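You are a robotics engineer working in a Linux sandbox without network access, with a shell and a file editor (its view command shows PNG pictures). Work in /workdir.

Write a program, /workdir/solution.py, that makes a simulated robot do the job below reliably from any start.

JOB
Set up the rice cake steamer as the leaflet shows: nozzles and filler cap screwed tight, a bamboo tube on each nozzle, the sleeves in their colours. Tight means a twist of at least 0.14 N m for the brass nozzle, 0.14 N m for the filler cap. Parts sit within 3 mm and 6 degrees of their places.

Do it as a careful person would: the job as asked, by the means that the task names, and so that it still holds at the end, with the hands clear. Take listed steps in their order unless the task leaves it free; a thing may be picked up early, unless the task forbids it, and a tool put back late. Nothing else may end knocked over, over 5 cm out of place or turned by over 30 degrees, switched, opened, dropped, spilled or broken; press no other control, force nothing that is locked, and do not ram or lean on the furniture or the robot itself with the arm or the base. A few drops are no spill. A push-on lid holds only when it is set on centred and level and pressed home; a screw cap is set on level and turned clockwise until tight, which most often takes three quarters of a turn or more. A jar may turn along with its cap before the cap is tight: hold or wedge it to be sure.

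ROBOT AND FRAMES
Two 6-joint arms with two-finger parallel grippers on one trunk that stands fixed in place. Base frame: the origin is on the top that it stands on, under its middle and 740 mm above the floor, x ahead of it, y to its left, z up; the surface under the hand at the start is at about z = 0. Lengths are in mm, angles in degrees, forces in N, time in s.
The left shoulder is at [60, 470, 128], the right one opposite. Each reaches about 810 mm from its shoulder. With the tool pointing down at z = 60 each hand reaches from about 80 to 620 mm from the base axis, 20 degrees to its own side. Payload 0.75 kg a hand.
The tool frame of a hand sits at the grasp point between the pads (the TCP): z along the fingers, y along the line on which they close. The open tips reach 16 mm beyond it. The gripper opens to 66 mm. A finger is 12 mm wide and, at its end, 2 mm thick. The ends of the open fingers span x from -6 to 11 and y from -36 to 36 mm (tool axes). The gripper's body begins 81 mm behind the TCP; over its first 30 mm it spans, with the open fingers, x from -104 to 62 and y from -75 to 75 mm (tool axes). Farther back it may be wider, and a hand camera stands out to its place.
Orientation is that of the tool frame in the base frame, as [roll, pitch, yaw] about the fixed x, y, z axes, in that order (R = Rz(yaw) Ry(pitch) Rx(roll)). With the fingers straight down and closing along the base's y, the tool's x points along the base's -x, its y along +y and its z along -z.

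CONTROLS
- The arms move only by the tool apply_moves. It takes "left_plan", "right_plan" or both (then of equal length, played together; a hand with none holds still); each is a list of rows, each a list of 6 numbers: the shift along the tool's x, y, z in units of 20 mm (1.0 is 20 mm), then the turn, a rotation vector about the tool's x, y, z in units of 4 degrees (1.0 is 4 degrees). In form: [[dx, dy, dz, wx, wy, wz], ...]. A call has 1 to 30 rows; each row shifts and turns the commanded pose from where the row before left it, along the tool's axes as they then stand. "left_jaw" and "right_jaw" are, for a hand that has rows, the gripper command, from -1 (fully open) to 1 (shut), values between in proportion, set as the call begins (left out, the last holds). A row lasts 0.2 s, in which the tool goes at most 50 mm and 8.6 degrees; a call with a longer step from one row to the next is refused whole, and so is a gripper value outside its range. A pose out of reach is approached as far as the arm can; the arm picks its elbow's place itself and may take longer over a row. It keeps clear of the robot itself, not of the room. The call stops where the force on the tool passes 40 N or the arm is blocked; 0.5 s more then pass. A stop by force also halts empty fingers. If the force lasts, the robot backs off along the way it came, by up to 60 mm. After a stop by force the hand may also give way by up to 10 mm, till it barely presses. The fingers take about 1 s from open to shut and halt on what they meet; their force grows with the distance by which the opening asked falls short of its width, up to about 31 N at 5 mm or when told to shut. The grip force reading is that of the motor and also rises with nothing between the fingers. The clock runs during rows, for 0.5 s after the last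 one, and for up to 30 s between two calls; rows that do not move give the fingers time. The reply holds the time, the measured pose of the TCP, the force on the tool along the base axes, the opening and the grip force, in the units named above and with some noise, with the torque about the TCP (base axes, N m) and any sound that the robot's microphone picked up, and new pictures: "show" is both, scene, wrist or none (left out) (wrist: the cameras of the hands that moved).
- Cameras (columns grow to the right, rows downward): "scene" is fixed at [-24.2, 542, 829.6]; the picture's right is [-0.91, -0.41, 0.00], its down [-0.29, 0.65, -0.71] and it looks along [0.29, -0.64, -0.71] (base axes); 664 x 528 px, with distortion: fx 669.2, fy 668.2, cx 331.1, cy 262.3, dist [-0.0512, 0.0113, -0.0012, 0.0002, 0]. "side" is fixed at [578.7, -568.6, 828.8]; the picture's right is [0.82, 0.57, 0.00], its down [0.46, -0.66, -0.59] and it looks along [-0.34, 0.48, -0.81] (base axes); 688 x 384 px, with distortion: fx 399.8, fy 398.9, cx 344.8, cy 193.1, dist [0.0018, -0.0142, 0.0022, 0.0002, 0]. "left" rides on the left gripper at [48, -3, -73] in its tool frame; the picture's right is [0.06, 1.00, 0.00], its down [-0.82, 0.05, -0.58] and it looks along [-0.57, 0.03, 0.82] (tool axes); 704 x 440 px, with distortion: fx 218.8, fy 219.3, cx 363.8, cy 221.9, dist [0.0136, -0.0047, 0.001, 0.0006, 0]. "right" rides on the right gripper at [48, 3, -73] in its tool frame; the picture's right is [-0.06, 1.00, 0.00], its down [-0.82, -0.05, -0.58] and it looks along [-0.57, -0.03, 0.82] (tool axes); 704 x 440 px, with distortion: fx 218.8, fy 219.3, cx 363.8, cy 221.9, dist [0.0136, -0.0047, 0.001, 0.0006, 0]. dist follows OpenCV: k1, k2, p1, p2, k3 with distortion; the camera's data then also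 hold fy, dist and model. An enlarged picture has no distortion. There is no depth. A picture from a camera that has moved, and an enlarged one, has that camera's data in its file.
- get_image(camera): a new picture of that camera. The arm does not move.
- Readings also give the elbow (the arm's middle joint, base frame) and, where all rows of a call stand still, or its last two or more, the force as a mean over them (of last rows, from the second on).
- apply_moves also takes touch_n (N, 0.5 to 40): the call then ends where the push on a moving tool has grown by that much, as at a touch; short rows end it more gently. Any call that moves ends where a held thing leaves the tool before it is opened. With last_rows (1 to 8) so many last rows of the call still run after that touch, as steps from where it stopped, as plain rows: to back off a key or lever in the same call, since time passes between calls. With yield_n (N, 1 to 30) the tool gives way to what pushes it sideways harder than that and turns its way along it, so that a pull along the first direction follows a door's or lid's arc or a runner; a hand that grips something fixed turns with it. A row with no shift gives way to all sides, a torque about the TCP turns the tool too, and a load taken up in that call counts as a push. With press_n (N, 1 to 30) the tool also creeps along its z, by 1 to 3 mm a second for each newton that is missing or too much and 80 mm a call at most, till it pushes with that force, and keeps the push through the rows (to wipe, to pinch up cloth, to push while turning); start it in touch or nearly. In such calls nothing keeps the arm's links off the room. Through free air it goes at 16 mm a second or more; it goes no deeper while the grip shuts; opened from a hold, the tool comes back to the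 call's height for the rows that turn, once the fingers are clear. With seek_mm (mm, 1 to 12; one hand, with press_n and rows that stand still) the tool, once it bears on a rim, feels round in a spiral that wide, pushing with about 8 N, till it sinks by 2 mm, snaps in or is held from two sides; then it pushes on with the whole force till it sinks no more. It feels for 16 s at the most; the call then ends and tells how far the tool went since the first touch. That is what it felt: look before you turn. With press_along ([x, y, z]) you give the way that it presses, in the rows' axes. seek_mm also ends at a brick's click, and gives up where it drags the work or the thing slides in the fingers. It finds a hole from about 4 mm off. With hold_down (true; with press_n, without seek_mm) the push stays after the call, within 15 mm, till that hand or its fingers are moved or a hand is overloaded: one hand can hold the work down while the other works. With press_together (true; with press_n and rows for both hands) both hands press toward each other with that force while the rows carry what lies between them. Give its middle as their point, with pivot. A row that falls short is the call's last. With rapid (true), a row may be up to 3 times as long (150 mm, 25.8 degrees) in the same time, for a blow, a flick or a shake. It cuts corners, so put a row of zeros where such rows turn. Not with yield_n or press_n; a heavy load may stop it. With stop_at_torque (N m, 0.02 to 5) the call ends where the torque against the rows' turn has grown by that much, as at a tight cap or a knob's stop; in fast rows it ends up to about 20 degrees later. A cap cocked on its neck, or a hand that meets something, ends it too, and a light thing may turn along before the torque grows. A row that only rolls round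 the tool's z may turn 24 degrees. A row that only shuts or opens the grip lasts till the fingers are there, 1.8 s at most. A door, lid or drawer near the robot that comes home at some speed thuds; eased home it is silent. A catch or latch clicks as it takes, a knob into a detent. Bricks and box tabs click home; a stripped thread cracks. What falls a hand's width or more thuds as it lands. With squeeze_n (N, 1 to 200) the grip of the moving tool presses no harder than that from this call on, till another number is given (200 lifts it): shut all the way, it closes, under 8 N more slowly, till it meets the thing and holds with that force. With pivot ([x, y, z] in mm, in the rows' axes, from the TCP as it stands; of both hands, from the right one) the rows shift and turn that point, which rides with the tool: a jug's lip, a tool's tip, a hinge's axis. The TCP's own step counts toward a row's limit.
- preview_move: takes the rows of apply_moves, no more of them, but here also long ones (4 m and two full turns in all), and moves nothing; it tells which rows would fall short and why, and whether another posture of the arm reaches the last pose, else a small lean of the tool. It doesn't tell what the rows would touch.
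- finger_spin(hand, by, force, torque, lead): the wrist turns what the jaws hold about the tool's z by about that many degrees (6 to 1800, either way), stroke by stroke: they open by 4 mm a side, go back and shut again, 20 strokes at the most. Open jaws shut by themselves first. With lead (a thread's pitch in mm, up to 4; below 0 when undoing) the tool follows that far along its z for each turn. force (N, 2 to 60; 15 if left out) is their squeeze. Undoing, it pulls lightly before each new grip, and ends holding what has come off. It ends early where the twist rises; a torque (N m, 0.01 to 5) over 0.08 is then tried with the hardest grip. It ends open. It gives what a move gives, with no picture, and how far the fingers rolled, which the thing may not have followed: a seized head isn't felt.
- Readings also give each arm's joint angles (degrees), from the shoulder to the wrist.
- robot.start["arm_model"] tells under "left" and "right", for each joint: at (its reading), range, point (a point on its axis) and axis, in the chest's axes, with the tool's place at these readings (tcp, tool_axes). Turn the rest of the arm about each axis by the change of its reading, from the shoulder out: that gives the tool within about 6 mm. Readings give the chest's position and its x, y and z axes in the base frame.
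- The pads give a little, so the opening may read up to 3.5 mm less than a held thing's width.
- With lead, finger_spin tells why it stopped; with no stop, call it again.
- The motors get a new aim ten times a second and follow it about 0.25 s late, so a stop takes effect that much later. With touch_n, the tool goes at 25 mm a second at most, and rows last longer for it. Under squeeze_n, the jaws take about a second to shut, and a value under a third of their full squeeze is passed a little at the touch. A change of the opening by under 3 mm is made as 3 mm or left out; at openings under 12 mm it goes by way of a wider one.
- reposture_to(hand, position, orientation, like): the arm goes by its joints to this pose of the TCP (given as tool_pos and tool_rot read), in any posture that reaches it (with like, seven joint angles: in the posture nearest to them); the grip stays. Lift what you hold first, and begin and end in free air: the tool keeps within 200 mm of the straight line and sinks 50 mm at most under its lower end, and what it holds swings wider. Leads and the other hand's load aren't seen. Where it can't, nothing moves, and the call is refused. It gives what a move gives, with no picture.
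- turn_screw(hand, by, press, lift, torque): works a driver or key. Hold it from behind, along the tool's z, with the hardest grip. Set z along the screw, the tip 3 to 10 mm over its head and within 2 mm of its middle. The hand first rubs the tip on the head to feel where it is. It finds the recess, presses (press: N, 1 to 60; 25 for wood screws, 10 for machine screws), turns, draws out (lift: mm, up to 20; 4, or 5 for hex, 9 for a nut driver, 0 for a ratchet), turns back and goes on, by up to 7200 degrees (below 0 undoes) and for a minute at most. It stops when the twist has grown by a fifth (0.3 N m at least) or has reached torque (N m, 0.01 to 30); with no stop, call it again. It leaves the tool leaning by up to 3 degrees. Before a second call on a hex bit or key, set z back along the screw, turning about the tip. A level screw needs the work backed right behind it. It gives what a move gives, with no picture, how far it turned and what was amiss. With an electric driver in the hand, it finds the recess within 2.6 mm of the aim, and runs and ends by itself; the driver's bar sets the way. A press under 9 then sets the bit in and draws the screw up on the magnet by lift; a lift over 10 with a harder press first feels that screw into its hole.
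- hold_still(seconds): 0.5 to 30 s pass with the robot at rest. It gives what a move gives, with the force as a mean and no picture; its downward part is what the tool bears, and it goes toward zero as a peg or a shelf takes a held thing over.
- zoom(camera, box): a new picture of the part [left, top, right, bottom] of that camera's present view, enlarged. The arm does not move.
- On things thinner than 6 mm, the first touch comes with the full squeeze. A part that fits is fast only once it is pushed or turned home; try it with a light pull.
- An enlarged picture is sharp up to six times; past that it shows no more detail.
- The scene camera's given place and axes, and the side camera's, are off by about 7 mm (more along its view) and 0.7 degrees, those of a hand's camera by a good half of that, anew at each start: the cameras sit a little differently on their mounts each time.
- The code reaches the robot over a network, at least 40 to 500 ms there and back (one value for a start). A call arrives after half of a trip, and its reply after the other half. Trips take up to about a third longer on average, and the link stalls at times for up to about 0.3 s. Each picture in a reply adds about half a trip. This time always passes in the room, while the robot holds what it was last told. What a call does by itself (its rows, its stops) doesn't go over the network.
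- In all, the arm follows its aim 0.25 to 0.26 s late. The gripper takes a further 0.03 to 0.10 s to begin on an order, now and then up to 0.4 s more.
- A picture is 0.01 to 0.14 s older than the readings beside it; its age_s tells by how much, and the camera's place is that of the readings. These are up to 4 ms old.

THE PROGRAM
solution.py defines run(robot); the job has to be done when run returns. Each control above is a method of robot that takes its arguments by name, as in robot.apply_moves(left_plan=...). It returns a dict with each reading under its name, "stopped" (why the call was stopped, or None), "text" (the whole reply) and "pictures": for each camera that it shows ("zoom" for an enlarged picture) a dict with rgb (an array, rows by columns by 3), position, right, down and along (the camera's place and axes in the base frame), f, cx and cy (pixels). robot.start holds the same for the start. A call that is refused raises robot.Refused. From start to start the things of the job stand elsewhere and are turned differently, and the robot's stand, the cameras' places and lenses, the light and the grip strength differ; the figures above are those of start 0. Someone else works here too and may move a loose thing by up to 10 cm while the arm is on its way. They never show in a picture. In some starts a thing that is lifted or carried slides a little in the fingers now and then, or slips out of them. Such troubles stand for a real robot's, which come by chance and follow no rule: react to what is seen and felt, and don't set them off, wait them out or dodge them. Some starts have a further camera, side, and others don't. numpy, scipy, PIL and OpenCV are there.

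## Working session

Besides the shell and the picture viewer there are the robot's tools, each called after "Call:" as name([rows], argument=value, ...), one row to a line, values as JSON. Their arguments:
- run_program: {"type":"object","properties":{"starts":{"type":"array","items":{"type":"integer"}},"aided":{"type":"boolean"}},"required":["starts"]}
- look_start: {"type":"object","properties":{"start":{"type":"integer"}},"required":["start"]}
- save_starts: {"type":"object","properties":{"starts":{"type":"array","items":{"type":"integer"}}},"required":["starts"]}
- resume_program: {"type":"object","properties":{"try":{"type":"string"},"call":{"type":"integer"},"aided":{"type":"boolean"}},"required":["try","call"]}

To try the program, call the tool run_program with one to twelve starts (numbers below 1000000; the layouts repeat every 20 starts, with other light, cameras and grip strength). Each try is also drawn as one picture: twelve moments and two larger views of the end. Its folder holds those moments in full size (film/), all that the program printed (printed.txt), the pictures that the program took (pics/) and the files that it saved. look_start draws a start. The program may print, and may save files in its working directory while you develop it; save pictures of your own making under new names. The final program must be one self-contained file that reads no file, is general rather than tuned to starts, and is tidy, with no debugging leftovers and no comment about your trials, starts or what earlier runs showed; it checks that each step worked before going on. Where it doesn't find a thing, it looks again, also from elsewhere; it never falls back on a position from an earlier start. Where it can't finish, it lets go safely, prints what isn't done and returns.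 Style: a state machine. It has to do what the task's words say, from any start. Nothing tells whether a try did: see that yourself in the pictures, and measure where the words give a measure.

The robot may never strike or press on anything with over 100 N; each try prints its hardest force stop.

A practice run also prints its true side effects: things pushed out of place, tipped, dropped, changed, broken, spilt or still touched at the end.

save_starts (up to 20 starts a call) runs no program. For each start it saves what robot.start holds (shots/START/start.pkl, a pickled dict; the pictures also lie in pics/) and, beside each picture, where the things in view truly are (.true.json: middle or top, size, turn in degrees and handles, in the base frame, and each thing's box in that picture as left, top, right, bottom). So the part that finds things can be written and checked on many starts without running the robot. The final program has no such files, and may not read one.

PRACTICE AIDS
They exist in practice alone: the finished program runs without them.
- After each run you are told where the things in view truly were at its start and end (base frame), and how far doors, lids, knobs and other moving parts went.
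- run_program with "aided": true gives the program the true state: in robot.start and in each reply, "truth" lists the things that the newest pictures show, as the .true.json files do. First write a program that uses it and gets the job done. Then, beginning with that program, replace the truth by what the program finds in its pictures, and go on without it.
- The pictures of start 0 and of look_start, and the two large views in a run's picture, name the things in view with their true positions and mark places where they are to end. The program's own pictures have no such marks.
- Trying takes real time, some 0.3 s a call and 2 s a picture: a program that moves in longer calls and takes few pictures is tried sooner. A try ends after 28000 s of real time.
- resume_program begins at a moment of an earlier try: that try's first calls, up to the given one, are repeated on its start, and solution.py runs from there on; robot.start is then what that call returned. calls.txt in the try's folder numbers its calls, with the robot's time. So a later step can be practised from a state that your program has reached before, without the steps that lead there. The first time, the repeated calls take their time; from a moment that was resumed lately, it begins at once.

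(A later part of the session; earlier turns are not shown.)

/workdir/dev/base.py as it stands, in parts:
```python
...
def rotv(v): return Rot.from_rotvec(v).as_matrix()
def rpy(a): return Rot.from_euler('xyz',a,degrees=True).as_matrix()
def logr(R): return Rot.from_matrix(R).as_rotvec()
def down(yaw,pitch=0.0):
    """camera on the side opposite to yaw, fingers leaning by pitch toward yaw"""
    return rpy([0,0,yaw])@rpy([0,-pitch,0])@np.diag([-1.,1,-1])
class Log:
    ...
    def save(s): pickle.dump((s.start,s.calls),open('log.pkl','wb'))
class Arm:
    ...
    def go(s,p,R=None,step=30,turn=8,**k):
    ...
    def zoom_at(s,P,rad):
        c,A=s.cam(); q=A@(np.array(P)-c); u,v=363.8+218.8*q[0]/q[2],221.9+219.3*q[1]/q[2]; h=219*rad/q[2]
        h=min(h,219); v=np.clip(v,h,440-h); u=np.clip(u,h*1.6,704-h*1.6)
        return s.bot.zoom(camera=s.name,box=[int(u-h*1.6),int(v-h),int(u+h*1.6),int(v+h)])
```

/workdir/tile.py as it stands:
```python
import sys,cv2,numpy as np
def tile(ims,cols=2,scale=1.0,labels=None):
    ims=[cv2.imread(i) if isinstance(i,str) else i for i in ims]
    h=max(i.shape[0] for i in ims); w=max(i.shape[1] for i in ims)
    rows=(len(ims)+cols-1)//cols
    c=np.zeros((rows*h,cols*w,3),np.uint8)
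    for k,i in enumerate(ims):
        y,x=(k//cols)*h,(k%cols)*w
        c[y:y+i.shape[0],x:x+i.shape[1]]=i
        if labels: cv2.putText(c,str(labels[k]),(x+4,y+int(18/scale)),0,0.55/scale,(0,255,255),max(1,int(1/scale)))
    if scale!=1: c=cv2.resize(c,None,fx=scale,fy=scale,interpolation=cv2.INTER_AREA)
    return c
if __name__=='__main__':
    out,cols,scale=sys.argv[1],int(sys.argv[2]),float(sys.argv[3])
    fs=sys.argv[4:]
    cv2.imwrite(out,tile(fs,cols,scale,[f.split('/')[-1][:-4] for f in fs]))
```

View /workdir/v/a.png

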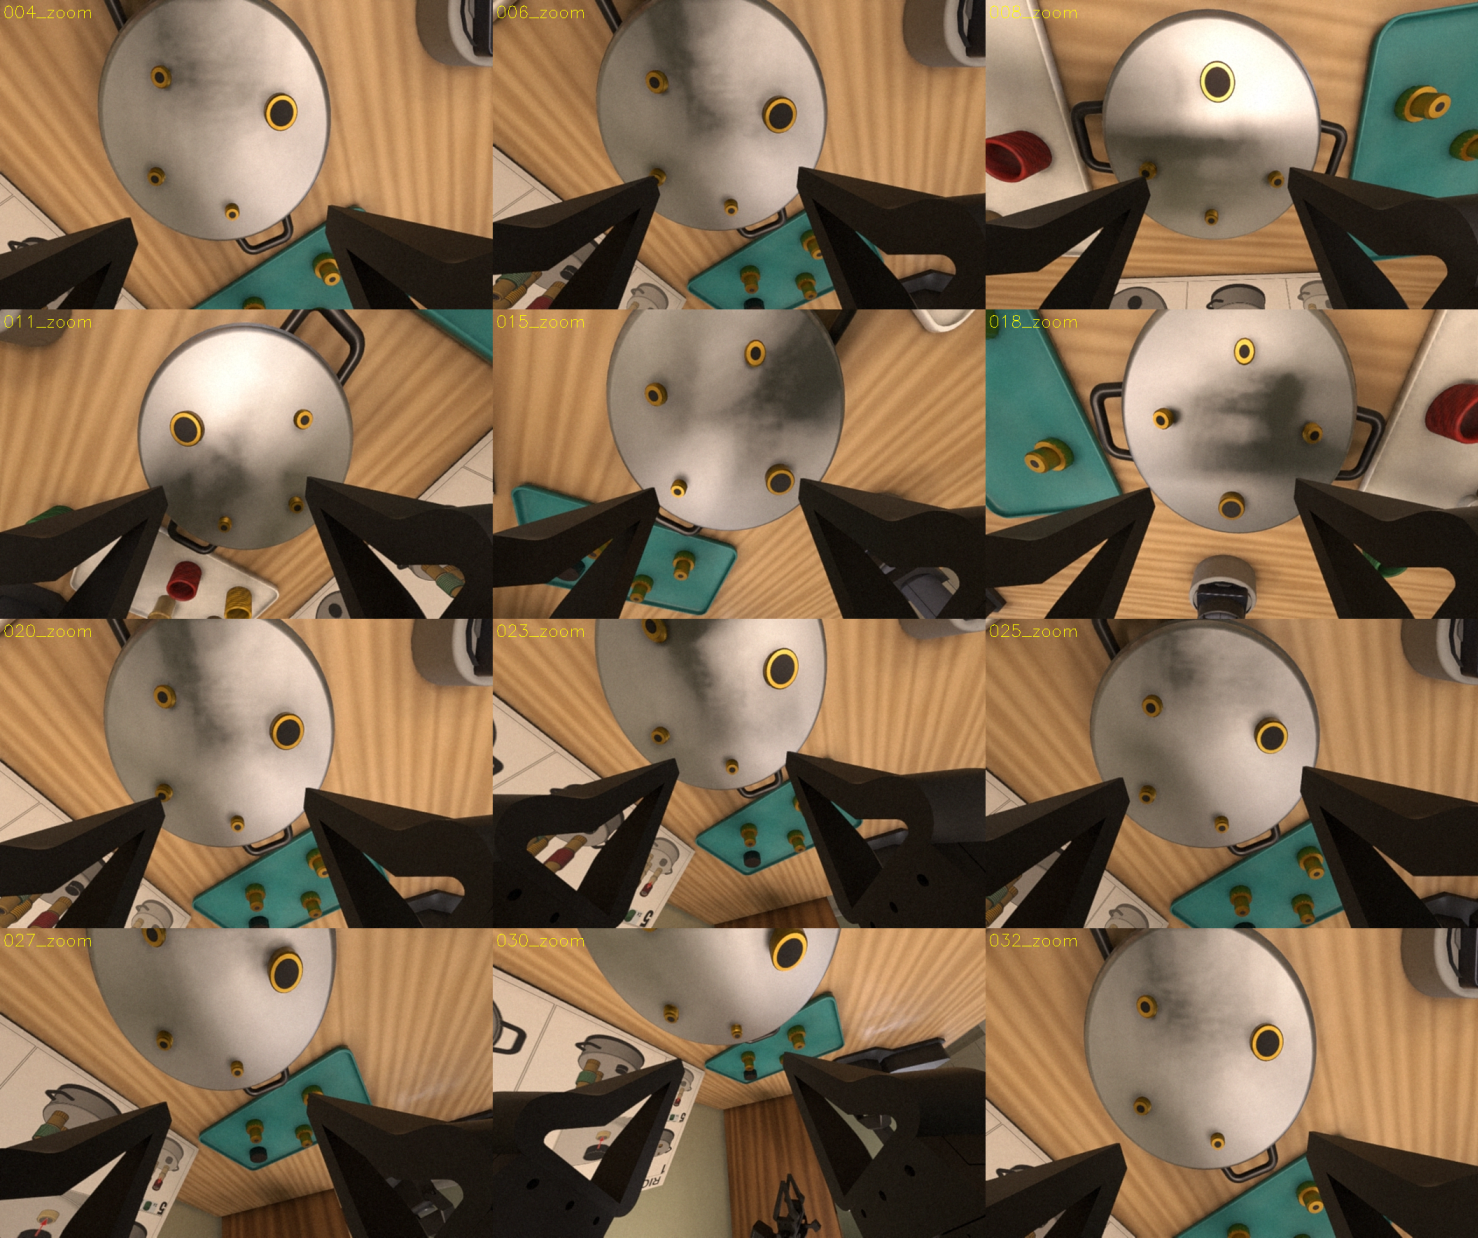

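View /workdir/v/b.png

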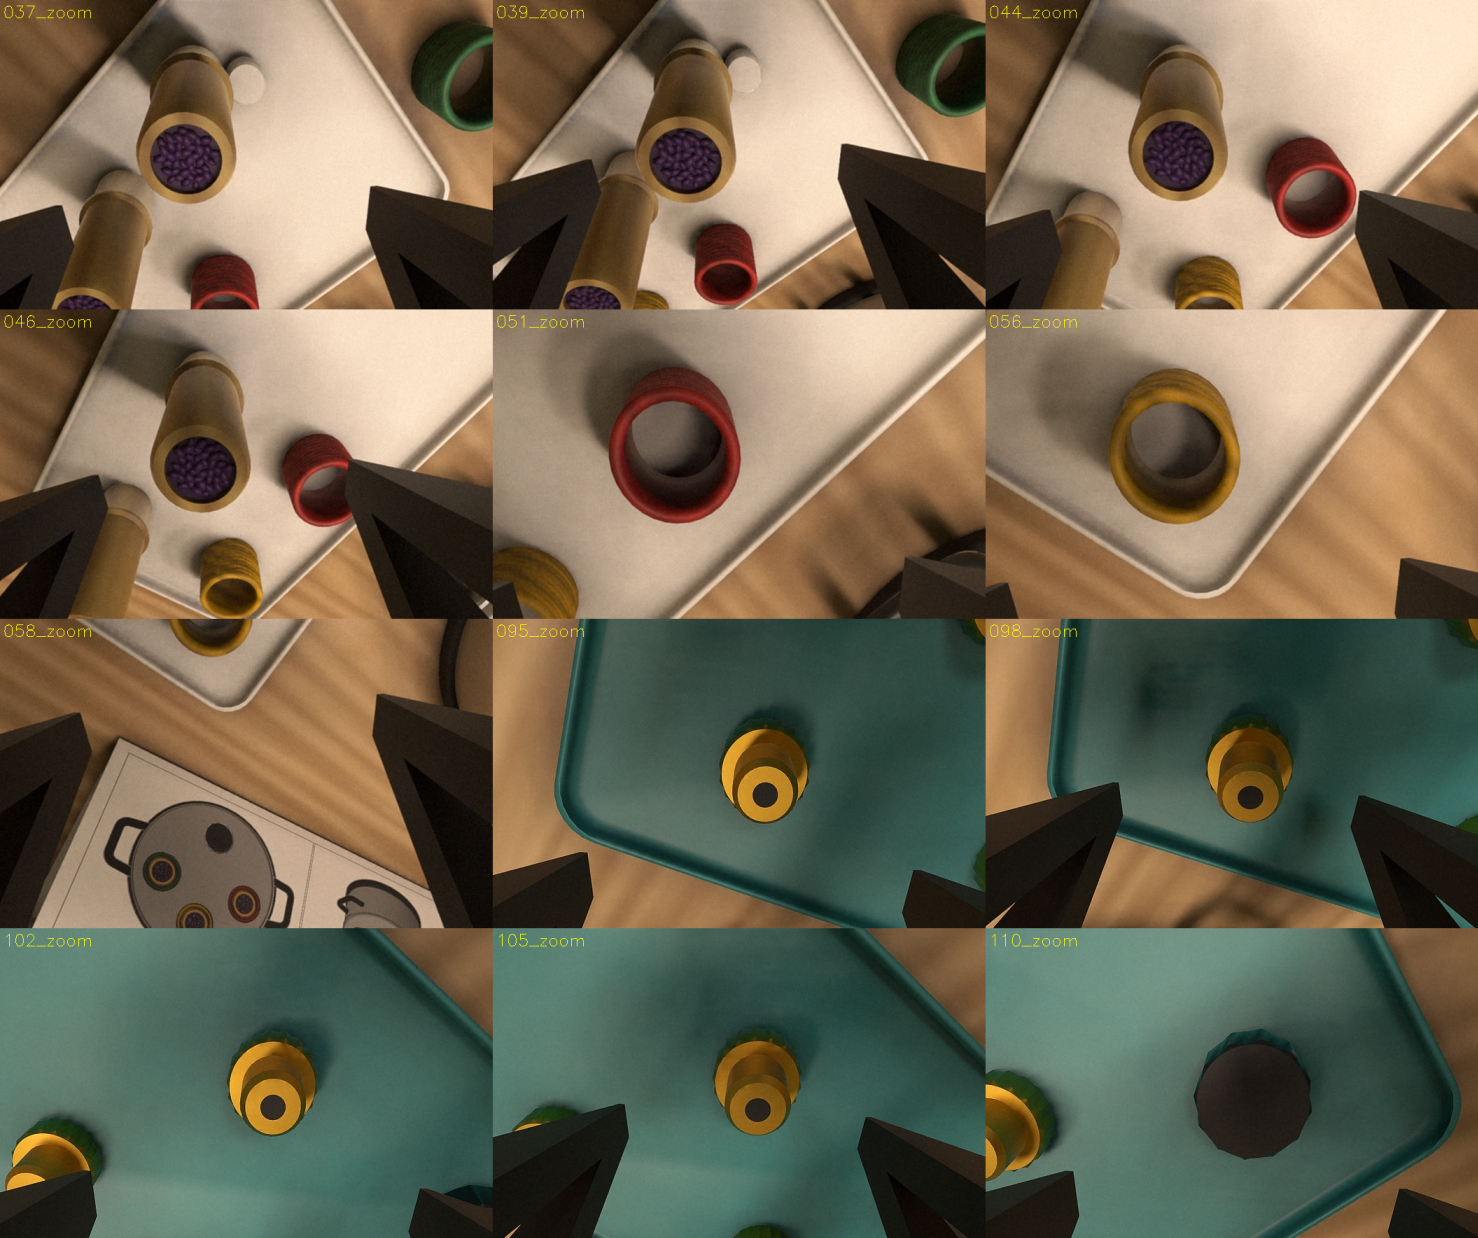

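```bash
cd /workdir
cat > dev/vis.py <<'E'
import numpy as np, cv2, pickle
from scipy.optimize import least_squares
from scipy.ndimage import map_coordinates
from base import rotv,rpy,logr
class View:
    def __init__(s,p):
        s.rgb=p['rgb']; s.f,s.cx,s.cy=p['f'],p['cx'],p['cy']
        if p.get('dist') is not None:
            K=np.array([[p['f'],0,p['cx']],[0,p['fy'],p['cy']],[0,0,1]]); K2=K.copy(); K2[1,1]=p['f']
            s.rgb=cv2.undistort(s.rgb,K,np.array(p['dist']),None,K2)
        A=np.array([p['right'],p['down'],p['along']]).T; U,_,V=np.linalg.svd(A); s.R=U@V; s.c=np.array(p['position'],float)
        s.img=s.rgb.astype(np.float32); s.h,s.w=s.rgb.shape[:2]
    def pix(s,Q): return np.stack([s.cx+s.f*Q[...,0]/Q[...,2],s.cy+s.f*Q[...,1]/Q[...,2]],-1)
    def proj(s,P): return s.pix((np.asarray(P)-s.c)@s.R)
    def ray(s,uv):
        uv=np.asarray(uv,float); return np.stack([(uv[...,0]-s.cx)/s.f,(uv[...,1]-s.cy)/s.f,np.ones(uv.shape[:-1])],-1)
    def ground(s,uv,z):
        d=s.ray(uv)@s.R.T; return s.c+d*((z-s.c[2])/d[...,2])[...,None]
    def sample(s,uv):
        uv=uv.astype(np.float32); sh=uv.shape[:-1]
        return cv2.remap(s.img,uv.reshape(sh[0],-1,2)[...,0],uv.reshape(sh[0],-1,2)[...,1],cv2.INTER_LINEAR,borderMode=cv2.BORDER_REPLICATE).reshape(*sh,3)
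def bores(v):
    im=cv2.GaussianBlur(v.img,(0,0),0.8); r,g,b=im[...,0],im[...,1],im[...,2]
    brass=((r+g)/2-b)/((r+g)/2+10)
    m=(brass>0.45).astype(np.uint8)
    n,lab,st,cen=cv2.connectedComponentsWithStats(1-m,connectivity=4)
    out=[]
    for i in range(1,n):
        x,y,w,h,a=st[i]
        if a<15 or a>8000 or x==0 or y==0 or x+w==v.w or y+h==v.h: continue
        if a<0.55*w*h: continue
        if r[lab==i].mean()>110: continue
        out.append((cen[i],np.sqrt(a/np.pi)))
    return out
def ring(r,z,n=48,c=(0,0)):
    a=np.arange(n)*2*np.pi/n; u=np.stack([np.cos(a),np.sin(a),0*a],1)
    return u*r+[c[0],c[1],z],np.stack([-u[:,1],u[:,0],0*a],1),u
def search(v,R,t,X,T,O,rng,w=None):
    """R,t object->camera. returns found pixel, normal, strength"""
    uv=v.pix(X@R.T+t); tg=v.pix((X+.01*T)@R.T+t)-uv; tg/=np.linalg.norm(tg,axis=1)[:,None]
    n=np.stack([tg[:,1],-tg[:,0]],1); o=v.pix((X+.01*O)@R.T+t)-uv; n*=np.sign((n*o).sum(1))[:,None]
    s=np.arange(-rng-1,rng+1.01,.5)
    pr=sum(v.sample(uv[:,None]+n[:,None]*s[None,:,None]+k*tg[:,None]) for k in(-1,0,1))/3
    d=pr[:,4:]-pr[:,:-4]; s=s[2:-2]
    g=np.linalg.norm(d,axis=2) if w is None else d@np.array(w)
    k=np.clip(g.argmax(1),1,len(s)-2); i=np.arange(len(k)); a,b,c=g[i,k-1],g[i,k],g[i,k+1]
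    off=s[k]+.5*np.clip(.5*(a-c)/np.minimum(a-2*b+c,-1e-6),-1,1)
    ok=(uv[:,0]>3)&(uv[:,1]>3)&(uv[:,0]<v.w-4)&(uv[:,1]<v.h-4)
    return uv+n*off[:,None],n,np.where(ok,b,0),pr
def load(run,tag=None):
    st,calls=pickle.load(open(f'/workdir/runs/{run}/log.pkl','rb'))
    out=[]
    for name,k,r,last,tg in calls:
        if name=='zoom' and (tag is None or tg==tag):
            v=View(r['pictures']['zoom']); v.hand=k['camera']; v.read=last; v.tag=tg; v.truth=r.get('truth'); v.reply=r; out.append(v)
    return st,out
E
cat > /tmp/a.py <<'E'
import sys; sys.path.insert(0,'/workdir/dev'); sys.path.insert(0,'/workdir')
from vis import *
import itertools
from tile import tile
st,vs=load('004_start10','boiler')
print(vs[0].reply.keys())
B=np.array([229,-6,0.]); RB=rpy([0,0,-1])
G=dict(s=[12.,49.,50.],f=[-49.,89.],rs=2.8,rf=8.,rim=[83.,72.])
def sites(g): return np.array([[g[0],g[1],89],[g[2],0,89],[g[0],-g[1],89],[g[3],0,g[4]]])
g=np.array([12,49,50,-49,89,2.8,8,83,72.])
def model(g):
    S=sites(g); P=[ring(g[5] if i<3 else g[6],S[i,2],24 if i<3 else 48,S[i]) for i in range(4)]+[ring(g[7],g[8],120)]
    return [np.vstack([p[k] for p in P]) for k in range(3)]
poses=[];keep=[]
for v in vs:
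    bs=bores(v); S=sites(g); P=v.proj(S@RB.T+B)
    if len(bs)<3: continue
    C=np.array([b[0] for b in bs]); best=None
    for i in range(4):
        for c in C:
            d=np.linalg.norm((P+c-P[i])[:,None]-C[None],axis=2); sc=np.minimum(d.min(1),30).sum()+.1*np.linalg.norm(c-P[i])
            if best is None or sc<best[0]: best=(sc,d.argmin(1),d.min(1)<30)
    _,j,ok=best
    if ok.sum()<4: continue
    R0=v.R.T@RB; t0=v.R.T@(B-v.c)
    f=lambda x:np.r_[(v.pix(S[ok]@(rotv(x[:3])@R0).T+t0+x[3:])-C[j[ok]]).ravel(),x[:3]*3]
    x=least_squares(f,np.zeros(6)).x; poses.append((rotv(x[:3])@R0,t0+x[3:])); keep.append(v)
print(len(keep))
for it,rng in enumerate((6,4,3,2)):
    X,T,O=model(g); obs=[]
    for v,(R,t) in zip(keep,poses):
        n0=120
        a=search(v,R,t,X[:n0],T[:n0],O[:n0],min(rng,3),w=[.7,.5,-.3]); b=search(v,R,t,X[n0:],T[n0:],O[n0:],rng*2,w=[1.2,0,-1.2])
        uv,n,s=[np.concatenate([a[k],b[k]]) for k in range(3)]
        obs.append((uv,n,s>15))
    def f(x):
        X=model(x[:9])[0]; r=[]
        for i,(v,(R,t),(uv,n,ok)) in enumerate(zip(keep,poses,obs)):
            y=x[9+6*i:15+6*i]; r.append((((v.pix(X@(rotv(y[:3])@R).T+t+y[3:])-uv)*n).sum(1))[ok])
        return np.r_[np.concatenate(r),(x[2]-50)*100]
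    s=least_squares(f,np.r_[g,np.zeros(6*len(keep))],loss='cauchy',f_scale=.4,x_scale='jac',max_nfev=25)
    g=s.x[:9]; poses=[(rotv(s.x[9+6*i:12+6*i])@R,t+s.x[12+6*i:15+6*i]) for i,(R,t) in enumerate(poses)]
    print(np.round(g,2),np.median(abs(s.fun)))
for v,(R,t) in zip(keep,poses):
    Rc=RB@R.T; c=B-Rc@t; p=np.array(v.read[v.hand+'_tool_pos']); D=Rc@v.R.T
    print(v.hand,np.round(v.read[v.hand+'_joint angles']),'rot',np.round(np.degrees(logr(D)),1),'tcp',np.round(c+D@(p-v.c)-p,1))
E
python3 /tmp/a.py
```

```text
dict_keys(['stopped', 'text', '1.96 times; it has an f, cx and cy of its own', 'truth', 'pictures'])
15
[ 13.06  48.04  49.89 -45.72  89.32   2.74   7.53  80.8   72.07] 0.19870565694966313
[ 13.08  48.18  50.   -45.87  89.29   2.76   7.56  81.05  72.  ] 0.18937978889432033
[ 13.08  48.18  50.   -45.87  89.29   2.76   7.56  81.05  72.  ] 0.1900490579401618
[ 13.08  48.18  50.   -45.88  89.29   2.76   7.56  81.05  71.99] 0.18853296946618847
right [ 70.  30.   0.  46.  -0. 104.   0.] rot [ 2.9  3.  -2.1] tcp [-7.4  7.1 -0.2]
right [ 70.  29.   0.  61.  -0.  91. 120.] rot [ 3.3  3.  -2.9] tcp [2.6 3.1 1.4]
right [ 70.  29.   0.  61.  -0.  91. -60.] rot [ 2.   2.6 -2.9] tcp [-10.9   3.1   2.2]
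right [  70.   29.    0.   61.   -0.   91. -120.] rot [ 2.7  2.2 -2.8] tcp [-7.5 -3.   1.6]
right [70. 22.  0. 66. -0. 92. -0.] rot [ 2.5  3.3 -2.8] tcp [-7.4  9.6  1. ]
right [ 70.  30.   0.  48.  -0. 102.  -0.] rot [ 2.9  3.1 -2.2] tcp [-7.3  7.1  0.4]
left [ 71.  34.   0.  38.  -0. 108.   0.] rot [-0.9  1.4  2.6] tcp [-4.5  0.3 -3.9]
left [ 71.  32.   0.  56.  -0.  93. -59.] rot [-0.7  1.   3.2] tcp [-3.5  1.2 -1.3]
left [  71.   32.    0.   56.   -0.   93. -120.] rot [-1.4  0.9  3.1] tcp [-1.8  1.3 -1.9]
left [ 70.  32.   0.  56.  -0.  93. 120.] rot [-1.4  2.1  3.1] tcp [-2.3 -2.  -1.3]
left [70. 32.  0. 56. -0. 93.  0.] rot [-0.5  1.6  3.1] tcp [-4.6 -0.1 -1.3]
left [70. 39.  0. 48. -0. 93.  0.] rot [-0.5  1.8  3.1] tcp [-4.4  1.4 -0.4]
left [70. 25.  0. 61. -0. 94.  0.] rot [-0.5  1.5  3.1] tcp [-4.4 -1.7 -2.4]
left [70. 17.  0. 77. -0. 68.  0.] rot [-0.6  2.5  3.3] tcp [-4.5  0.7 -2.4]
left [ 70.  33.   0.  43.  -0. 104.   0.] rot [-0.9  1.4  2.7] tcp [-4.6  0.4 -3.6]
```

```bash
cd /workdir
cat > dev/kin.py <<'E'
import numpy as np
def rz(a): c,s=np.cos(a),np.sin(a); return np.array([[c,-s,0],[s,c,0],[0,0,1]])
def ry(a): c,s=np.cos(a),np.sin(a); return np.array([[c,0,s],[0,1,0],[-s,0,c]])
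UP=np.array([59.55,0,300]); FORE=300.; HAND=199.7
LO=np.radians([-175,-104,2,-175,-105,-175]); HI=np.radians([175,70,178,175,126,175])
def joints(read,hand):
    q=np.radians(np.delete(read[hand+'_joint angles'],2)); s=1 if hand=='right' else -1
    return q*[s,1,1,s,1,s]
def shoulder(hand): return np.array([60,-470 if hand=='right' else 470,128.])
def chain(S,q):
    R1=rz(q[0]); R2=R1@ry(q[1]); R3=R1@ry(q[1]+q[2]); R4=R3@rz(q[3]); R5=R4@ry(q[4]); R6=R5@rz(q[5])
    E=S+R2@UP; W=E+R3[:,2]*FORE; P=W+R6[:,2]*HAND
    return P,R6,np.array([S,S,E,W,W,W]),np.array([[0,0,1],R1[:,1],R1[:,1],R3[:,2],R4[:,1],R6[:,2]])
def ik(S,p,R):
    W=p-R[:,2]*HAND-S; a=np.arctan2(W[1],W[0]); r=np.hypot(W[0],W[1]); d=np.hypot(r,W[2]); u=np.linalg.norm(UP)
    c=(d*d-u*u-FORE**2)/(2*u*FORE)
    if abs(c)>1: return None
    e=np.arccos(c); b=np.arctan2(r,W[2])-np.arctan2(FORE*np.sin(e),u+FORE*np.cos(e)); o=np.arctan2(UP[0],UP[2])
    q2,q3=b-o,e+o; M=(rz(a)@ry(q2+q3)).T@R
    return np.array([a,q2,q3,np.arctan2(M[1,2],M[0,2]),np.arccos(np.clip(M[2,2],-1,1)),np.arctan2(M[2,1],-M[2,0])])
E
cat > solution.py <<'E'
import sys; sys.path.insert(0,'/workdir/dev')
from base import *
from kin import *
def run(robot):
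    b=Log(robot); L,R=Arm(b,'left'),Arm(b,'right')
    T={}
    for t in robot.start['truth']: T.setdefault(t['name'],[]).append(np.array(t['centre']))
    B=T['steamer boiler'][0]*[1,1,0]+[0,0,85]; LX=T['rice cake steamer leaflet'][0][0]
    rng=np.random.default_rng(int(B[0]))
    try:
      for A,O,sg in ((R,L,-1),(L,R,1)):
        O.go([250,-sg*350,300],down(sg*30))
        S=shoulder(A.name); n=0; q0=ik(S,A.p,A.R)
        while n<26:
            P=np.array([rng.uniform(140,LX-170),sg*rng.uniform(-60,340),rng.uniform(185,290)])
            d=B-P; az=np.degrees(np.arctan2(d[1],d[0]))
            if np.hypot(*d[:2])<70: az=rng.uniform(-180,180)
            Rt=rpy([rng.normal()*8,rng.normal()*8,0])@down(az+rng.normal()*10,rng.choice([0,0,15,30]))
            q=ik(S,P,Rt)
            if q is None or q[2]<.5 or abs(q[3])>1.2 or q[4]>2.1 or q[4]<.4 or abs(q[5])>2.6: continue
            w=logr(A.R.T@Rt); qs=[ik(S,A.p+(P-A.p)*u,A.R@rotv(w*u)) for u in np.linspace(0,1,12)]
            if any(x is None for x in qs) or np.abs(np.diff(qs,axis=0)).max()>.5 or np.abs(np.array(qs)[:,5]).max()>2.9: continue
            x=Rt.T@(B-P)-[48,0,-73]; a=np.degrees(np.arctan2(-x[0],x[2]))
            if not 8<a<55 or abs(x[1])>.2*np.linalg.norm(x): continue
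            if 20<a<45 and np.linalg.norm(x)<290: continue
            r=A.go(P,Rt); n+=1
            b.tag='boiler'; A.zoom_at(B,125)
        A.go([250,sg*350,300],down(-sg*30))
        b.tag='fingers'; b.zoom(camera=A.name,box=[240,130,480,280])
      b.tag='scene'
      for c in ('scene','side'):
        p=robot.start['pictures'][c]; q=np.array([p['right'],p['down'],p['along']])@(B-[0,0,30]-p['position']); u,v=p['cx']+p['f']*q[0]/q[2],p['cy']+p['f']*q[1]/q[2]; h=p['f']*110/q[2]
        b.zoom(camera=c,box=[int(u-h),int(v-h),int(u+h),int(v+h)])
    finally: b.save()
E
```

```text
(no output)
```

Call:
run_program(starts=[3,9,17,6], aided=true)

```text
start 3: the program ran to its end; ended at 126 s after 112 calls; force stops 0; side effects: none; picture: runs/005_start3/film.png
truly, at the start (base frame, mm): steamer boiler middle [248.0, -5.0, 45.0], turned -92.0 degrees; bamboo tube middle [198.0, -281.0, 59.0], turned -129.0 degrees; red rattan sleeve middle [255.0, -213.0, 24.0], turned -88.0 degrees; bamboo tube middle [257.0, -293.0, 59.0], turned -88.0 degrees; yellow rattan sleeve middle [345.0, -210.0, 24.0], turned -88.0 degrees; bamboo tube middle [347.0, -290.0, 59.0], turned -88.0 degrees; green rattan sleeve middle [56.0, -234.0, 20.0], turned 63.0 degrees; brass nozzle middle [168.0, 209.0, 22.0], turned -95.0 degrees; brass nozzle middle [224.0, 279.0, 22.0], turned -95.0 degrees; brass nozzle middle [277.0, 199.0, 22.0], turned -95.0 degrees; filler cap middle [329.0, 270.0, 14.0], turned -95.0 degrees; rice cake steamer leaflet middle [531.0, 22.0, 133.0], turned -93.0 degrees; bamboo tray middle [256.0, -253.0, 9.0], turned -88.0 degrees; nozzle tray middle [241.0, 243.0, 7.0], turned -95.0 degrees
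truly, at the end (base frame, mm): steamer boiler middle [248.0, -5.0, 45.0], turned -92.0 degrees; bamboo tube middle [198.0, -281.0, 59.0], turned -129.0 degrees; red rattan sleeve middle [255.0, -213.0, 24.0], turned -88.0 degrees; bamboo tube middle [257.0, -293.0, 59.0], turned -88.0 degrees; yellow rattan sleeve middle [345.0, -210.0, 24.0], turned -88.0 degrees; bamboo tube middle [347.0, -290.0, 59.0], turned -88.0 degrees; green rattan sleeve middle [56.0, -234.0, 20.0], turned 63.0 degrees; brass nozzle middle [168.0, 209.0, 22.0], turned -95.0 degrees; brass nozzle middle [224.0, 279.0, 22.0], turned -95.0 degrees; brass nozzle middle [277.0, 199.0, 22.0], turned -95.0 degrees; filler cap middle [329.0, 270.0, 14.0], turned -95.0 degrees; bamboo tray middle [256.0, -253.0, 9.0], turned -88.0 degrees; nozzle tray middle [241.0, 243.0, 7.0], turned -95.0 degrees

start 9: the program ran to its end; ended at 148 s after 112 calls; force stops 0; side effects: none; picture: runs/005_start9/film.png
truly, at the start (base frame, mm): steamer boiler middle [203.0, -16.0, 45.0], turned -171.0 degrees; bamboo tube middle [82.0, -310.0, 55.0], turned -107.0 degrees; red rattan sleeve middle [255.0, -200.0, 24.0], turned -90.0 degrees; bamboo tube middle [255.0, -280.0, 59.0], turned -90.0 degrees; yellow rattan sleeve middle [345.0, -200.0, 24.0], turned -90.0 degrees; bamboo tube middle [345.0, -280.0, 59.0], turned -90.0 degrees; green rattan sleeve middle [90.0, -231.0, 20.0], turned -3.0 degrees; brass nozzle middle [185.0, 185.0, 22.0], turned -94.0 degrees; brass nozzle middle [240.0, 257.0, 22.0], turned -94.0 degrees; brass nozzle middle [294.0, 178.0, 22.0], turned -94.0 degrees; filler cap middle [344.0, 249.0, 14.0], turned -94.0 degrees; bamboo tray middle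 [255.0, -240.0, 9.0], turned -90.0 degrees; nozzle tray middle [257.0, 220.0, 7.0], turned -94.0 degrees; rice cake steamer leaflet middle [520.0, -77.0, 133.0], turned -91.0 degrees
truly, at the end (base frame, mm): steamer boiler middle [203.0, -16.0, 45.0], turned -171.0 degrees; bamboo tube middle [82.0, -310.0, 55.0], turned -107.0 degrees; red rattan sleeve middle [255.0, -200.0, 24.0], turned -90.0 degrees; bamboo tube middle [255.0, -280.0, 59.0], turned -90.0 degrees; yellow rattan sleeve middle [345.0, -200.0, 24.0], turned -90.0 degrees; bamboo tube middle [345.0, -280.0, 59.0], turned -90.0 degrees; green rattan sleeve middle [90.0, -231.0, 20.0], turned -3.0 degrees; brass nozzle middle [185.0, 185.0, 22.0], turned -94.0 degrees; brass nozzle middle [240.0, 257.0, 22.0], turned -94.0 degrees; brass nozzle middle [294.0, 178.0, 22.0], turned -94.0 degrees; filler cap middle [344.0, 249.0, 14.0], turned -94.0 degrees; bamboo tray middle [255.0, -240.0, 9.0], turned -90.0 degrees; nozzle tray middle [257.0, 220.0, 7.0], turned -94.0 degrees; rice cake steamer leaflet middle [520.0, -77.0, 133.0], turned -91.0 degrees

start 17: the program ran to its end; ended at 148 s after 112 calls; force stops 0; side effects: none; picture: runs/005_start17/film.png
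truly, at the start (base frame, mm): steamer boiler middle [213.0, 3.0, 45.0], turned -93.0 degrees; bamboo tube middle [34.0, -323.0, 55.0], turned -93.0 degrees; red rattan sleeve middle [216.0, -207.0, 24.0], turned -89.0 degrees; bamboo tube middle [217.0, -287.0, 59.0], turned -89.0 degrees; yellow rattan sleeve middle [306.0, -206.0, 24.0], turned -89.0 degrees; bamboo tube middle [307.0, -286.0, 59.0], turned -89.0 degrees; green rattan sleeve middle [133.0, -219.0, 24.0], turned -55.0 degrees; brass nozzle middle [131.0, 217.0, 22.0], turned -95.0 degrees; brass nozzle middle [187.0, 287.0, 22.0], turned -95.0 degrees; brass nozzle middle [240.0, 207.0, 22.0], turned -95.0 degrees; filler cap middle [292.0, 278.0, 14.0], turned -95.0 degrees; rice cake steamer leaflet middle [482.0, 12.0, 133.0], turned -87.0 degrees; bamboo tray middle [217.0, -247.0, 9.0], turned -89.0 degrees; nozzle tray middle [204.0, 251.0, 7.0], turned -95.0 degrees
truly, at the end (base frame, mm): steamer boiler middle [213.0, 3.0, 45.0], turned -93.0 degrees; bamboo tube middle [34.0, -323.0, 55.0], turned -93.0 degrees; red rattan sleeve middle [216.0, -207.0, 24.0], turned -89.0 degrees; bamboo tube middle [217.0, -287.0, 59.0], turned -89.0 degrees; yellow rattan sleeve middle [306.0, -206.0, 24.0], turned -89.0 degrees; bamboo tube middle [307.0, -286.0, 59.0], turned -89.0 degrees; green rattan sleeve middle [133.0, -219.0, 24.0], turned -55.0 degrees; brass nozzle middle [131.0, 217.0, 22.0], turned -95.0 degrees; brass nozzle middle [187.0, 287.0, 22.0], turned -95.0 degrees; brass nozzle middle [240.0, 207.0, 22.0], turned -95.0 degrees; filler cap middle [292.0, 278.0, 14.0], turned -95.0 degrees; bamboo tray middle [217.0, -247.0, 9.0], turned -89.0 degrees; nozzle tray middle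 [204.0, 251.0, 7.0], turned -95.0 degrees

start 6: the program ran to its end; ended at 144 s after 112 calls; force stops 0; side effects: none; picture: runs/005_start6/film.png
truly, at the start (base frame, mm): steamer boiler middle [262.0, -60.0, 45.0], turned -17.0 degrees; bamboo tube middle [228.0, -315.0, 59.0], turned -78.0 degrees; red rattan sleeve middle [294.0, -245.0, 24.0], turned -90.0 degrees; bamboo tube middle [294.0, -325.0, 59.0], turned -90.0 degrees; yellow rattan sleeve middle [384.0, -246.0, 24.0], turned -90.0 degrees; bamboo tube middle [384.0, -326.0, 59.0], turned -91.0 degrees; green rattan sleeve middle [134.0, -263.0, 20.0], turned 72.0 degrees; brass nozzle middle [228.0, 153.0, 22.0], turned -98.0 degrees; brass nozzle middle [287.0, 220.0, 22.0], turned -98.0 degrees; brass nozzle middle [337.0, 138.0, 22.0], turned -98.0 degrees; filler cap middle [391.0, 206.0, 14.0], turned -98.0 degrees; nozzle tray middle [302.0, 183.0, 7.0], turned -98.0 degrees; rice cake steamer leaflet middle [579.0, -26.0, 133.0], turned -89.0 degrees; bamboo tray middle [294.0, -285.0, 9.0], turned -91.0 degrees
truly, at the end (base frame, mm): steamer boiler middle [262.0, -60.0, 45.0], turned -17.0 degrees; bamboo tube middle [228.0, -315.0, 59.0], turned -78.0 degrees; red rattan sleeve middle [294.0, -245.0, 24.0], turned -90.0 degrees; bamboo tube middle [294.0, -325.0, 59.0], turned -90.0 degrees; yellow rattan sleeve middle [384.0, -246.0, 24.0], turned -90.0 degrees; bamboo tube middle [384.0, -326.0, 59.0], turned -91.0 degrees; green rattan sleeve middle [134.0, -263.0, 20.0], turned 72.0 degrees; brass nozzle middle [228.0, 153.0, 22.0], turned -98.0 degrees; brass nozzle middle [287.0, 220.0, 22.0], turned -98.0 degrees; brass nozzle middle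 [337.0, 138.0, 22.0], turned -98.0 degrees; filler cap middle [391.0, 206.0, 14.0], turned -98.0 degrees; bamboo tray middle [294.0, -285.0, 9.0], turned -91.0 degrees; nozzle tray middle [302.0, 183.0, 7.0], turned -98.0 degrees
```

```bash
cd /workdir; cat > dev/fitb.py <<'E'
import sys; sys.path.insert(0,'/workdir/dev'); sys.path.insert(0,'/workdir')
from vis import *
from kin import *
from tile import tile
a=np.radians(75); S=np.array([[52*np.cos(a),52*np.sin(a),89],[52,0,89],[52*np.cos(a),-52*np.sin(a),89],[-47.7,0,89.3]])
P=[ring(2.87 if i<3 else 7.86,S[i,2],24 if i<3 else 48,S[i]) for i in range(4)]+[ring(84.3,71.3,120)]
X,T,O=[np.vstack([p[k] for p in P]) for k in range(3)]
data={}
for run in ['004_start10','005_start3','005_start9','005_start17','005_start6']:
    st,vs=load(run,'boiler'); vs+=load(run,'scene')[1]
    tb=[t for t in st['truth'] if t['name']=='steamer boiler'][0]
    B=np.array(tb['centre'])*[1,1,0]; RB=rpy([0,0,tb['yaw']+90]); rows=[]
    for v in vs:
        bs=bores(v); Pp=v.proj(S@RB.T+B)
        if len(bs)<3: continue
        C=np.array([b[0] for b in bs]); best=None
        for i in range(4):
            for c in C:
                d=np.linalg.norm((Pp+c-Pp[i])[:,None]-C[None],axis=2); sc=np.minimum(d.min(1),25).sum()+.05*np.linalg.norm(c-Pp[i])
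                if best is None or sc<best[0]: best=(sc,d.argmin(1),d.min(1)<25)
        _,j,ok=best
        if ok.sum()<4: continue
        R=v.R.T@RB; t=v.R.T@(B-v.c)
        f=lambda x:np.r_[(v.pix(S[ok]@(rotv(x[:3])@R).T+t+x[3:])-C[j[ok]]).ravel(),x[:3]*3]
        x=least_squares(f,np.zeros(6)).x; R,t=rotv(x[:3])@R,t+x[3:]
        for rng in (6,3,2):
            n0=120
            a=search(v,R,t,X[:n0],T[:n0],O[:n0],min(rng,3),w=[.7,.5,-.3]); b=search(v,R,t,X[n0:],T[n0:],O[n0:],rng*2,w=[1.2,0,-1.2])
            uv,n,s=[np.concatenate([a[k],b[k]]) for k in range(3)]; ok=s>15
            f=lambda y:(((v.pix(X@(rotv(y[:3])@R).T+t+y[3:])-uv)*n).sum(1))[ok]
            so=least_squares(f,np.zeros(6),loss='cauchy',f_scale=.4,x_scale='jac'); y=so.x; R,t=rotv(y[:3])@R,t+y[3:]
        med=np.median(abs(so.fun))
        Rc=RB@R.T; c=B-Rc@t
        if v.hand in('scene','side'):
            print(run,v.hand,'dist ratio',np.linalg.norm(c-B)/np.linalg.norm(v.c-B),med); continue
        if med>.45: continue
        rows.append(dict(hand=v.hand,q=joints(v.read,v.hand),p=np.array(v.read[v.hand+'_tool_pos']),R=rpy(v.read[v.hand+'_tool_rot']),c=v.c,Rc=v.R,Rbc=R,tbc=t,med=med,force=v.read[v.hand+'_force']))
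    data[run]=(B,tb['yaw']+90,rows); print(run,len(vs),len(rows))
pickle.dump(data,open('/workdir/dev/armdata.pkl','wb'))
E
python3 dev/fitb.py
cat > dev/fita.py <<'E'
import sys; sys.path.insert(0,'/workdir/dev')
from vis import *
from kin import *
data=pickle.load(open('/workdir/dev/armdata.pkl','rb'))
np.set_printoptions(precision=2,suppress=True,linewidth=200)
def torques(S,q):
    P,R,pts,ax=chain(S,q); E,W=pts[2],pts[3]
    ms=[(.8,(S+E)/2,1),(.7,(E+W)/2,2),(.9,W+R[:,2]*70+R[:,0]*-8,5)]
    return np.array([sum(m*9.81e-3*np.cross(c-pts[j],[0,0,-1])@ax[j] for m,c,k in ms if k>=j) for j in range(6)])
def fit(run,hand,mode):
    B,yaw,rows=data[run]; rows=[r for r in rows if r['hand']==hand]; S=shoulder(hand); RB=rpy([0,0,yaw])
    def f(x):
        out=[]
        for r in rows:
            q=r['q']; tq=r.setdefault('tq',torques(S,q))
            dq=np.radians(x[:6]+(x[13:19]*tq if mode>0 else 0)+(x[19:25]*np.tanh(tq/.03) if mode>1 else 0))
            P0,R0,_,_=chain(S,q); P1,R1,_,_=chain(S,q+dq); D=R1@R0.T
            c=P1+D@(r['c']-P0+r['R']@x[6:9]); Rc=D@r['Rc']@rotv(np.radians(x[9:12]))
            top=np.array([0,0,89.]); t=(r['Rbc']@top+r['tbc'])*(1+x[12]/100)
            out.append(np.r_[(c+Rc@t-B-top),np.degrees(logr(Rc@r['Rbc']@RB.T))*3])
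        return np.r_[np.ravel(out),x[:6]/10,x[6:9]/10,x[9:12],x[12]/3,x[13:]/3]
    s=least_squares(f,np.zeros(25),loss='soft_l1'); x=s.x; e=s.fun[:6*len(rows)].reshape(-1,6)/[1,1,1,3,3,3]
    print(run[4:],hand[0],len(rows),'off',x[:6],'cam',x[6:12],'sc %.2f'%x[12],'rms',np.sqrt((e**2).mean(0)))
    if mode: print('        sag',x[13:19],'bl',x[19:25])
for mode in (0,1,2):
    for run in list(data)[1:]:
        for hand in('left','right'): fit(run,hand,mode)
E
python3 dev/fita.py
```

```text
004_start10 24 15
005_start3 scene dist ratio 1.0079353378217821 0.2576327929807954
005_start3 side dist ratio 0.9922228509904998 0.2644096057995857
005_start3 54 2
005_start9 scene dist ratio 0.9977830562786598 0.1036056160160257
005_start9 54 7
005_start17 scene dist ratio 1.0123554209895207 0.35599639655511783
005_start17 54 1
005_start6 scene dist ratio 0.9995561589225994 0.22447827608434795
005_start6 side dist ratio 0.9941338475893963 0.2646797558707117
005_start6 54 4
start3 l 2 off [ 0.29  0.46 -0.74 -0.06  0.45  0.13] cam [-0.28  2.73  0.68  0.03 -0.05 -0.06] sc 0.65 rms [0.18 0.12 0.45 0.04 0.04 0.01]
start3 r 0 off [0. 0. 0. 0. 0. 0.] cam [0. 0. 0. 0. 0. 0.] sc 0.00 rms [nan nan nan nan nan nan]
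start9 l 6 off [-0.75 -1.01  1.11 -1.09 -5.16 -1.8 ] cam [-10.11 -11.    11.64   0.92   0.27   0.25] sc -0.26 rms [0.76 0.61 0.76 0.11 0.2  0.14]
start9 r 1 off [ 0.07  0.38  0.16  0.38 -1.25 -1.97] cam [ 0.12 -0.24  0.29 -0.01  0.02 -0.01] sc 0.04 rms [0. 0. 0. 0. 0. 0.]
start17 l 0 off [0. 0. 0. 0. 0. 0.] cam [0. 0. 0. 0. 0. 0.] sc 0.00 rms [nan nan nan nan nan nan]
start17 r 1 off [ 1.09  0.44 -0.44 -2.79  0.4  -1.69] cam [ 0.05 -0.27 -0.23  0.02 -0.01 -0.02] sc -0.05 rms [0. 0. 0. 0. 0. 0.]
start6 l 3 off [-0.54  0.19 -0.15  0.6  -0.47 -0.07] cam [-2.1  -1.19  5.16 -0.24 -0.19 -0.12] sc 0.82 rms [0.15 0.06 0.24 0.1  0.07 0.06]
start6 r 1 off [ 0.54  0.18  1.16  1.   -1.4  -2.38] cam [ 0.39 -0.17  0.5  -0.02  0.02 -0.01] sc 0.05 rms [0.   0.   0.01 0.01 0.   0.  ]
start3 l 2 off [ 0.58  1.89 -0.19 -0.09  0.39  0.39] cam [ 0.44  0.77  0.8   0.01 -0.01 -0.01] sc 0.20 rms [0.1  0.02 0.02 0.01 0.04 0.01]
        sag [ 0.   -0.18 -0.21  0.04 -0.21  0.  ] bl [0. 0. 0. 0. 0. 0.]
start3 r 0 off [0. 0. 0. 0. 0. 0.] cam [0. 0. 0. 0. 0. 0.] sc 0.00 rms [nan nan nan nan nan nan]
        sag [0. 0. 0. 0. 0. 0.] bl [0. 0. 0. 0. 0. 0.]
start9 l 6 off [-0.84 -1.69  2.62 -1.27 -4.54 -1.96] cam [-9.74 -9.96 13.04  0.78  0.42  0.33] sc 0.19 rms [0.46 0.68 0.5  0.14 0.06 0.08]
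        sag [-0.    0.11 -0.48  2.08  0.13  0.17] bl [0. 0. 0. 0. 0. 0.]
start9 r 1 off [ 0.07  0.07  0.07  0.38 -1.24 -1.97] cam [ 0.16 -0.25  0.27 -0.01  0.02 -0.01] sc 0.03 rms [0. 0. 0. 0. 0. 0.]
        sag [ 0.    0.04  0.02  0.   -0.    0.  ] bl [0. 0. 0. 0. 0. 0.]
start17 l 0 off [0. 0. 0. 0. 0. 0.] cam [0. 0. 0. 0. 0. 0.] sc 0.00 rms [nan nan nan nan nan nan]
        sag [0. 0. 0. 0. 0. 0.] bl [0. 0. 0. 0. 0. 0.]
start17 r 1 off [ 1.09  0.17 -0.22 -2.78  0.42 -1.68] cam [ 0.11 -0.21 -0.15  0.02 -0.01 -0.02] sc -0.06 rms [0. 0. 0. 0. 0. 0.]
        sag [ 0.    0.07 -0.07  0.02 -0.   -0.  ] bl [0. 0. 0. 0. 0. 0.]
start6 l 3 off [-0.61 -0.1   0.27  0.63 -0.52 -0.13] cam [-2.31 -1.01  5.31 -0.18 -0.19 -0.12] sc 0.91 rms [0.11 0.04 0.23 0.09 0.07 0.07]
        sag [-0.    0.04 -0.1  -0.07  0.25  0.02] bl [0. 0. 0. 0. 0. 0.]
start6 r 1 off [ 0.54  0.06  0.53  1.   -1.43 -2.38] cam [ 0.29 -0.21  0.39 -0.02  0.02 -0.01] sc 0.05 rms [0.   0.   0.   0.01 0.   0.  ]
        sag [-0.    0.02  0.18 -0.01 -0.01 -0.  ] bl [0. 0. 0. 0. 0. 0.]
start3 l 2 off [ 0.57  1.6  -0.37 -0.05  0.26  0.38] cam [ 0.21  0.83  0.47  0.   -0.02 -0.02] sc 0.13 rms [0.07 0.01 0.   0.01 0.05 0.01]
        sag [-0.   -0.17 -0.09  0.   -0.   -0.  ] bl [-0.    0.14 -0.03  0.04 -0.04 -0.02]
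start3 r 0 off [0. 0. 0. 0. 0. 0.] cam [0. 0. 0. 0. 0. 0.] sc 0.00 rms [nan nan nan nan nan nan]
        sag [0. 0. 0. 0. 0. 0.] bl [0. 0. 0. 0. 0. 0.]
start9 l 6 off [-0.9  -1.5   2.35 -1.27 -4.92 -2.02] cam [-10.15  -9.78  12.43   0.77   0.39   0.31] sc -0.05 rms [0.35 0.65 0.36 0.15 0.08 0.07]
        sag [ 0.    0.09 -0.4   1.5  -1.03  0.01] bl [ 0.   -0.13  0.21  0.12  0.26  0.45]
start9 r 1 off [ 0.06  0.06  0.07  0.36 -1.17 -1.97] cam [ 0.15 -0.25  0.26 -0.01  0.02 -0.01] sc 0.03 rms [0. 0. 0. 0. 0. 0.]
        sag [ 0.    0.04  0.02  0.   -0.    0.  ] bl [-0.    0.01  0.01  0.03 -0.09  0.02]
start17 l 0 off [0. 0. 0. 0. 0. 0.] cam [0. 0. 0. 0. 0. 0.] sc 0.00 rms [nan nan nan nan nan nan]
        sag [0. 0. 0. 0. 0. 0.] bl [0. 0. 0. 0. 0. 0.]
start17 r 1 off [ 1.09  0.17 -0.21 -2.57  0.39 -1.66] cam [ 0.1  -0.2  -0.14  0.02 -0.01 -0.02] sc -0.05 rms [0. 0. 0. 0. 0. 0.]
        sag [-0.    0.07 -0.07  0.02 -0.   -0.  ] bl [ 0.    0.01 -0.02  0.22 -0.03 -0.06]
start6 l 3 off [-0.55  0.12  0.1   0.35 -0.48 -0.05] cam [-0.98 -0.87  5.4   0.02 -0.1  -0.06] sc 1.03 rms [0.09 0.07 0.18 0.09 0.05 0.04]
        sag [ 0.    0.01 -0.13 -0.23  0.05  0.01] bl [ 0.    0.01  0.01 -0.33 -0.04  0.27]
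start6 r 1 off [ 0.55  0.06  0.52  0.92 -1.32 -2.38] cam [ 0.29 -0.21  0.36 -0.02  0.02 -0.01] sc 0.04 rms [0. 0. 0. 0. 0. 0.]
        sag [-0.    0.02  0.17 -0.01 -0.01 -0.  ] bl [ 0.    0.01  0.05 -0.08 -0.12 -0.04]/workdir/dev/fita.py:23: RuntimeWarning: Mean of empty slice.
  print(run[4:],hand[0],len(rows),'off',x[:6],'cam',x[6:12],'sc %.2f'%x[12],'rms',np.sqrt((e**2).mean(0)))
numpy/_core/_methods.py:136: RuntimeWarning: invalid value encountered in divide
  ret = um.true_divide(
```

```bash
cd /workdir; F=($(ls runs/005_start3/pics/*zoom.png)); G=($(ls runs/005_start17/pics/*zoom.png)); H=($(ls runs/005_start6/pics/*zoom.png)); python3 tile.py v/a.png 3 0.7 ${F[@]:0:2} ${F[30]} ${G[@]:0:2} ${G[30]} ${H[@]:0:2} ${H[30]}
```

```text
(no output)
```

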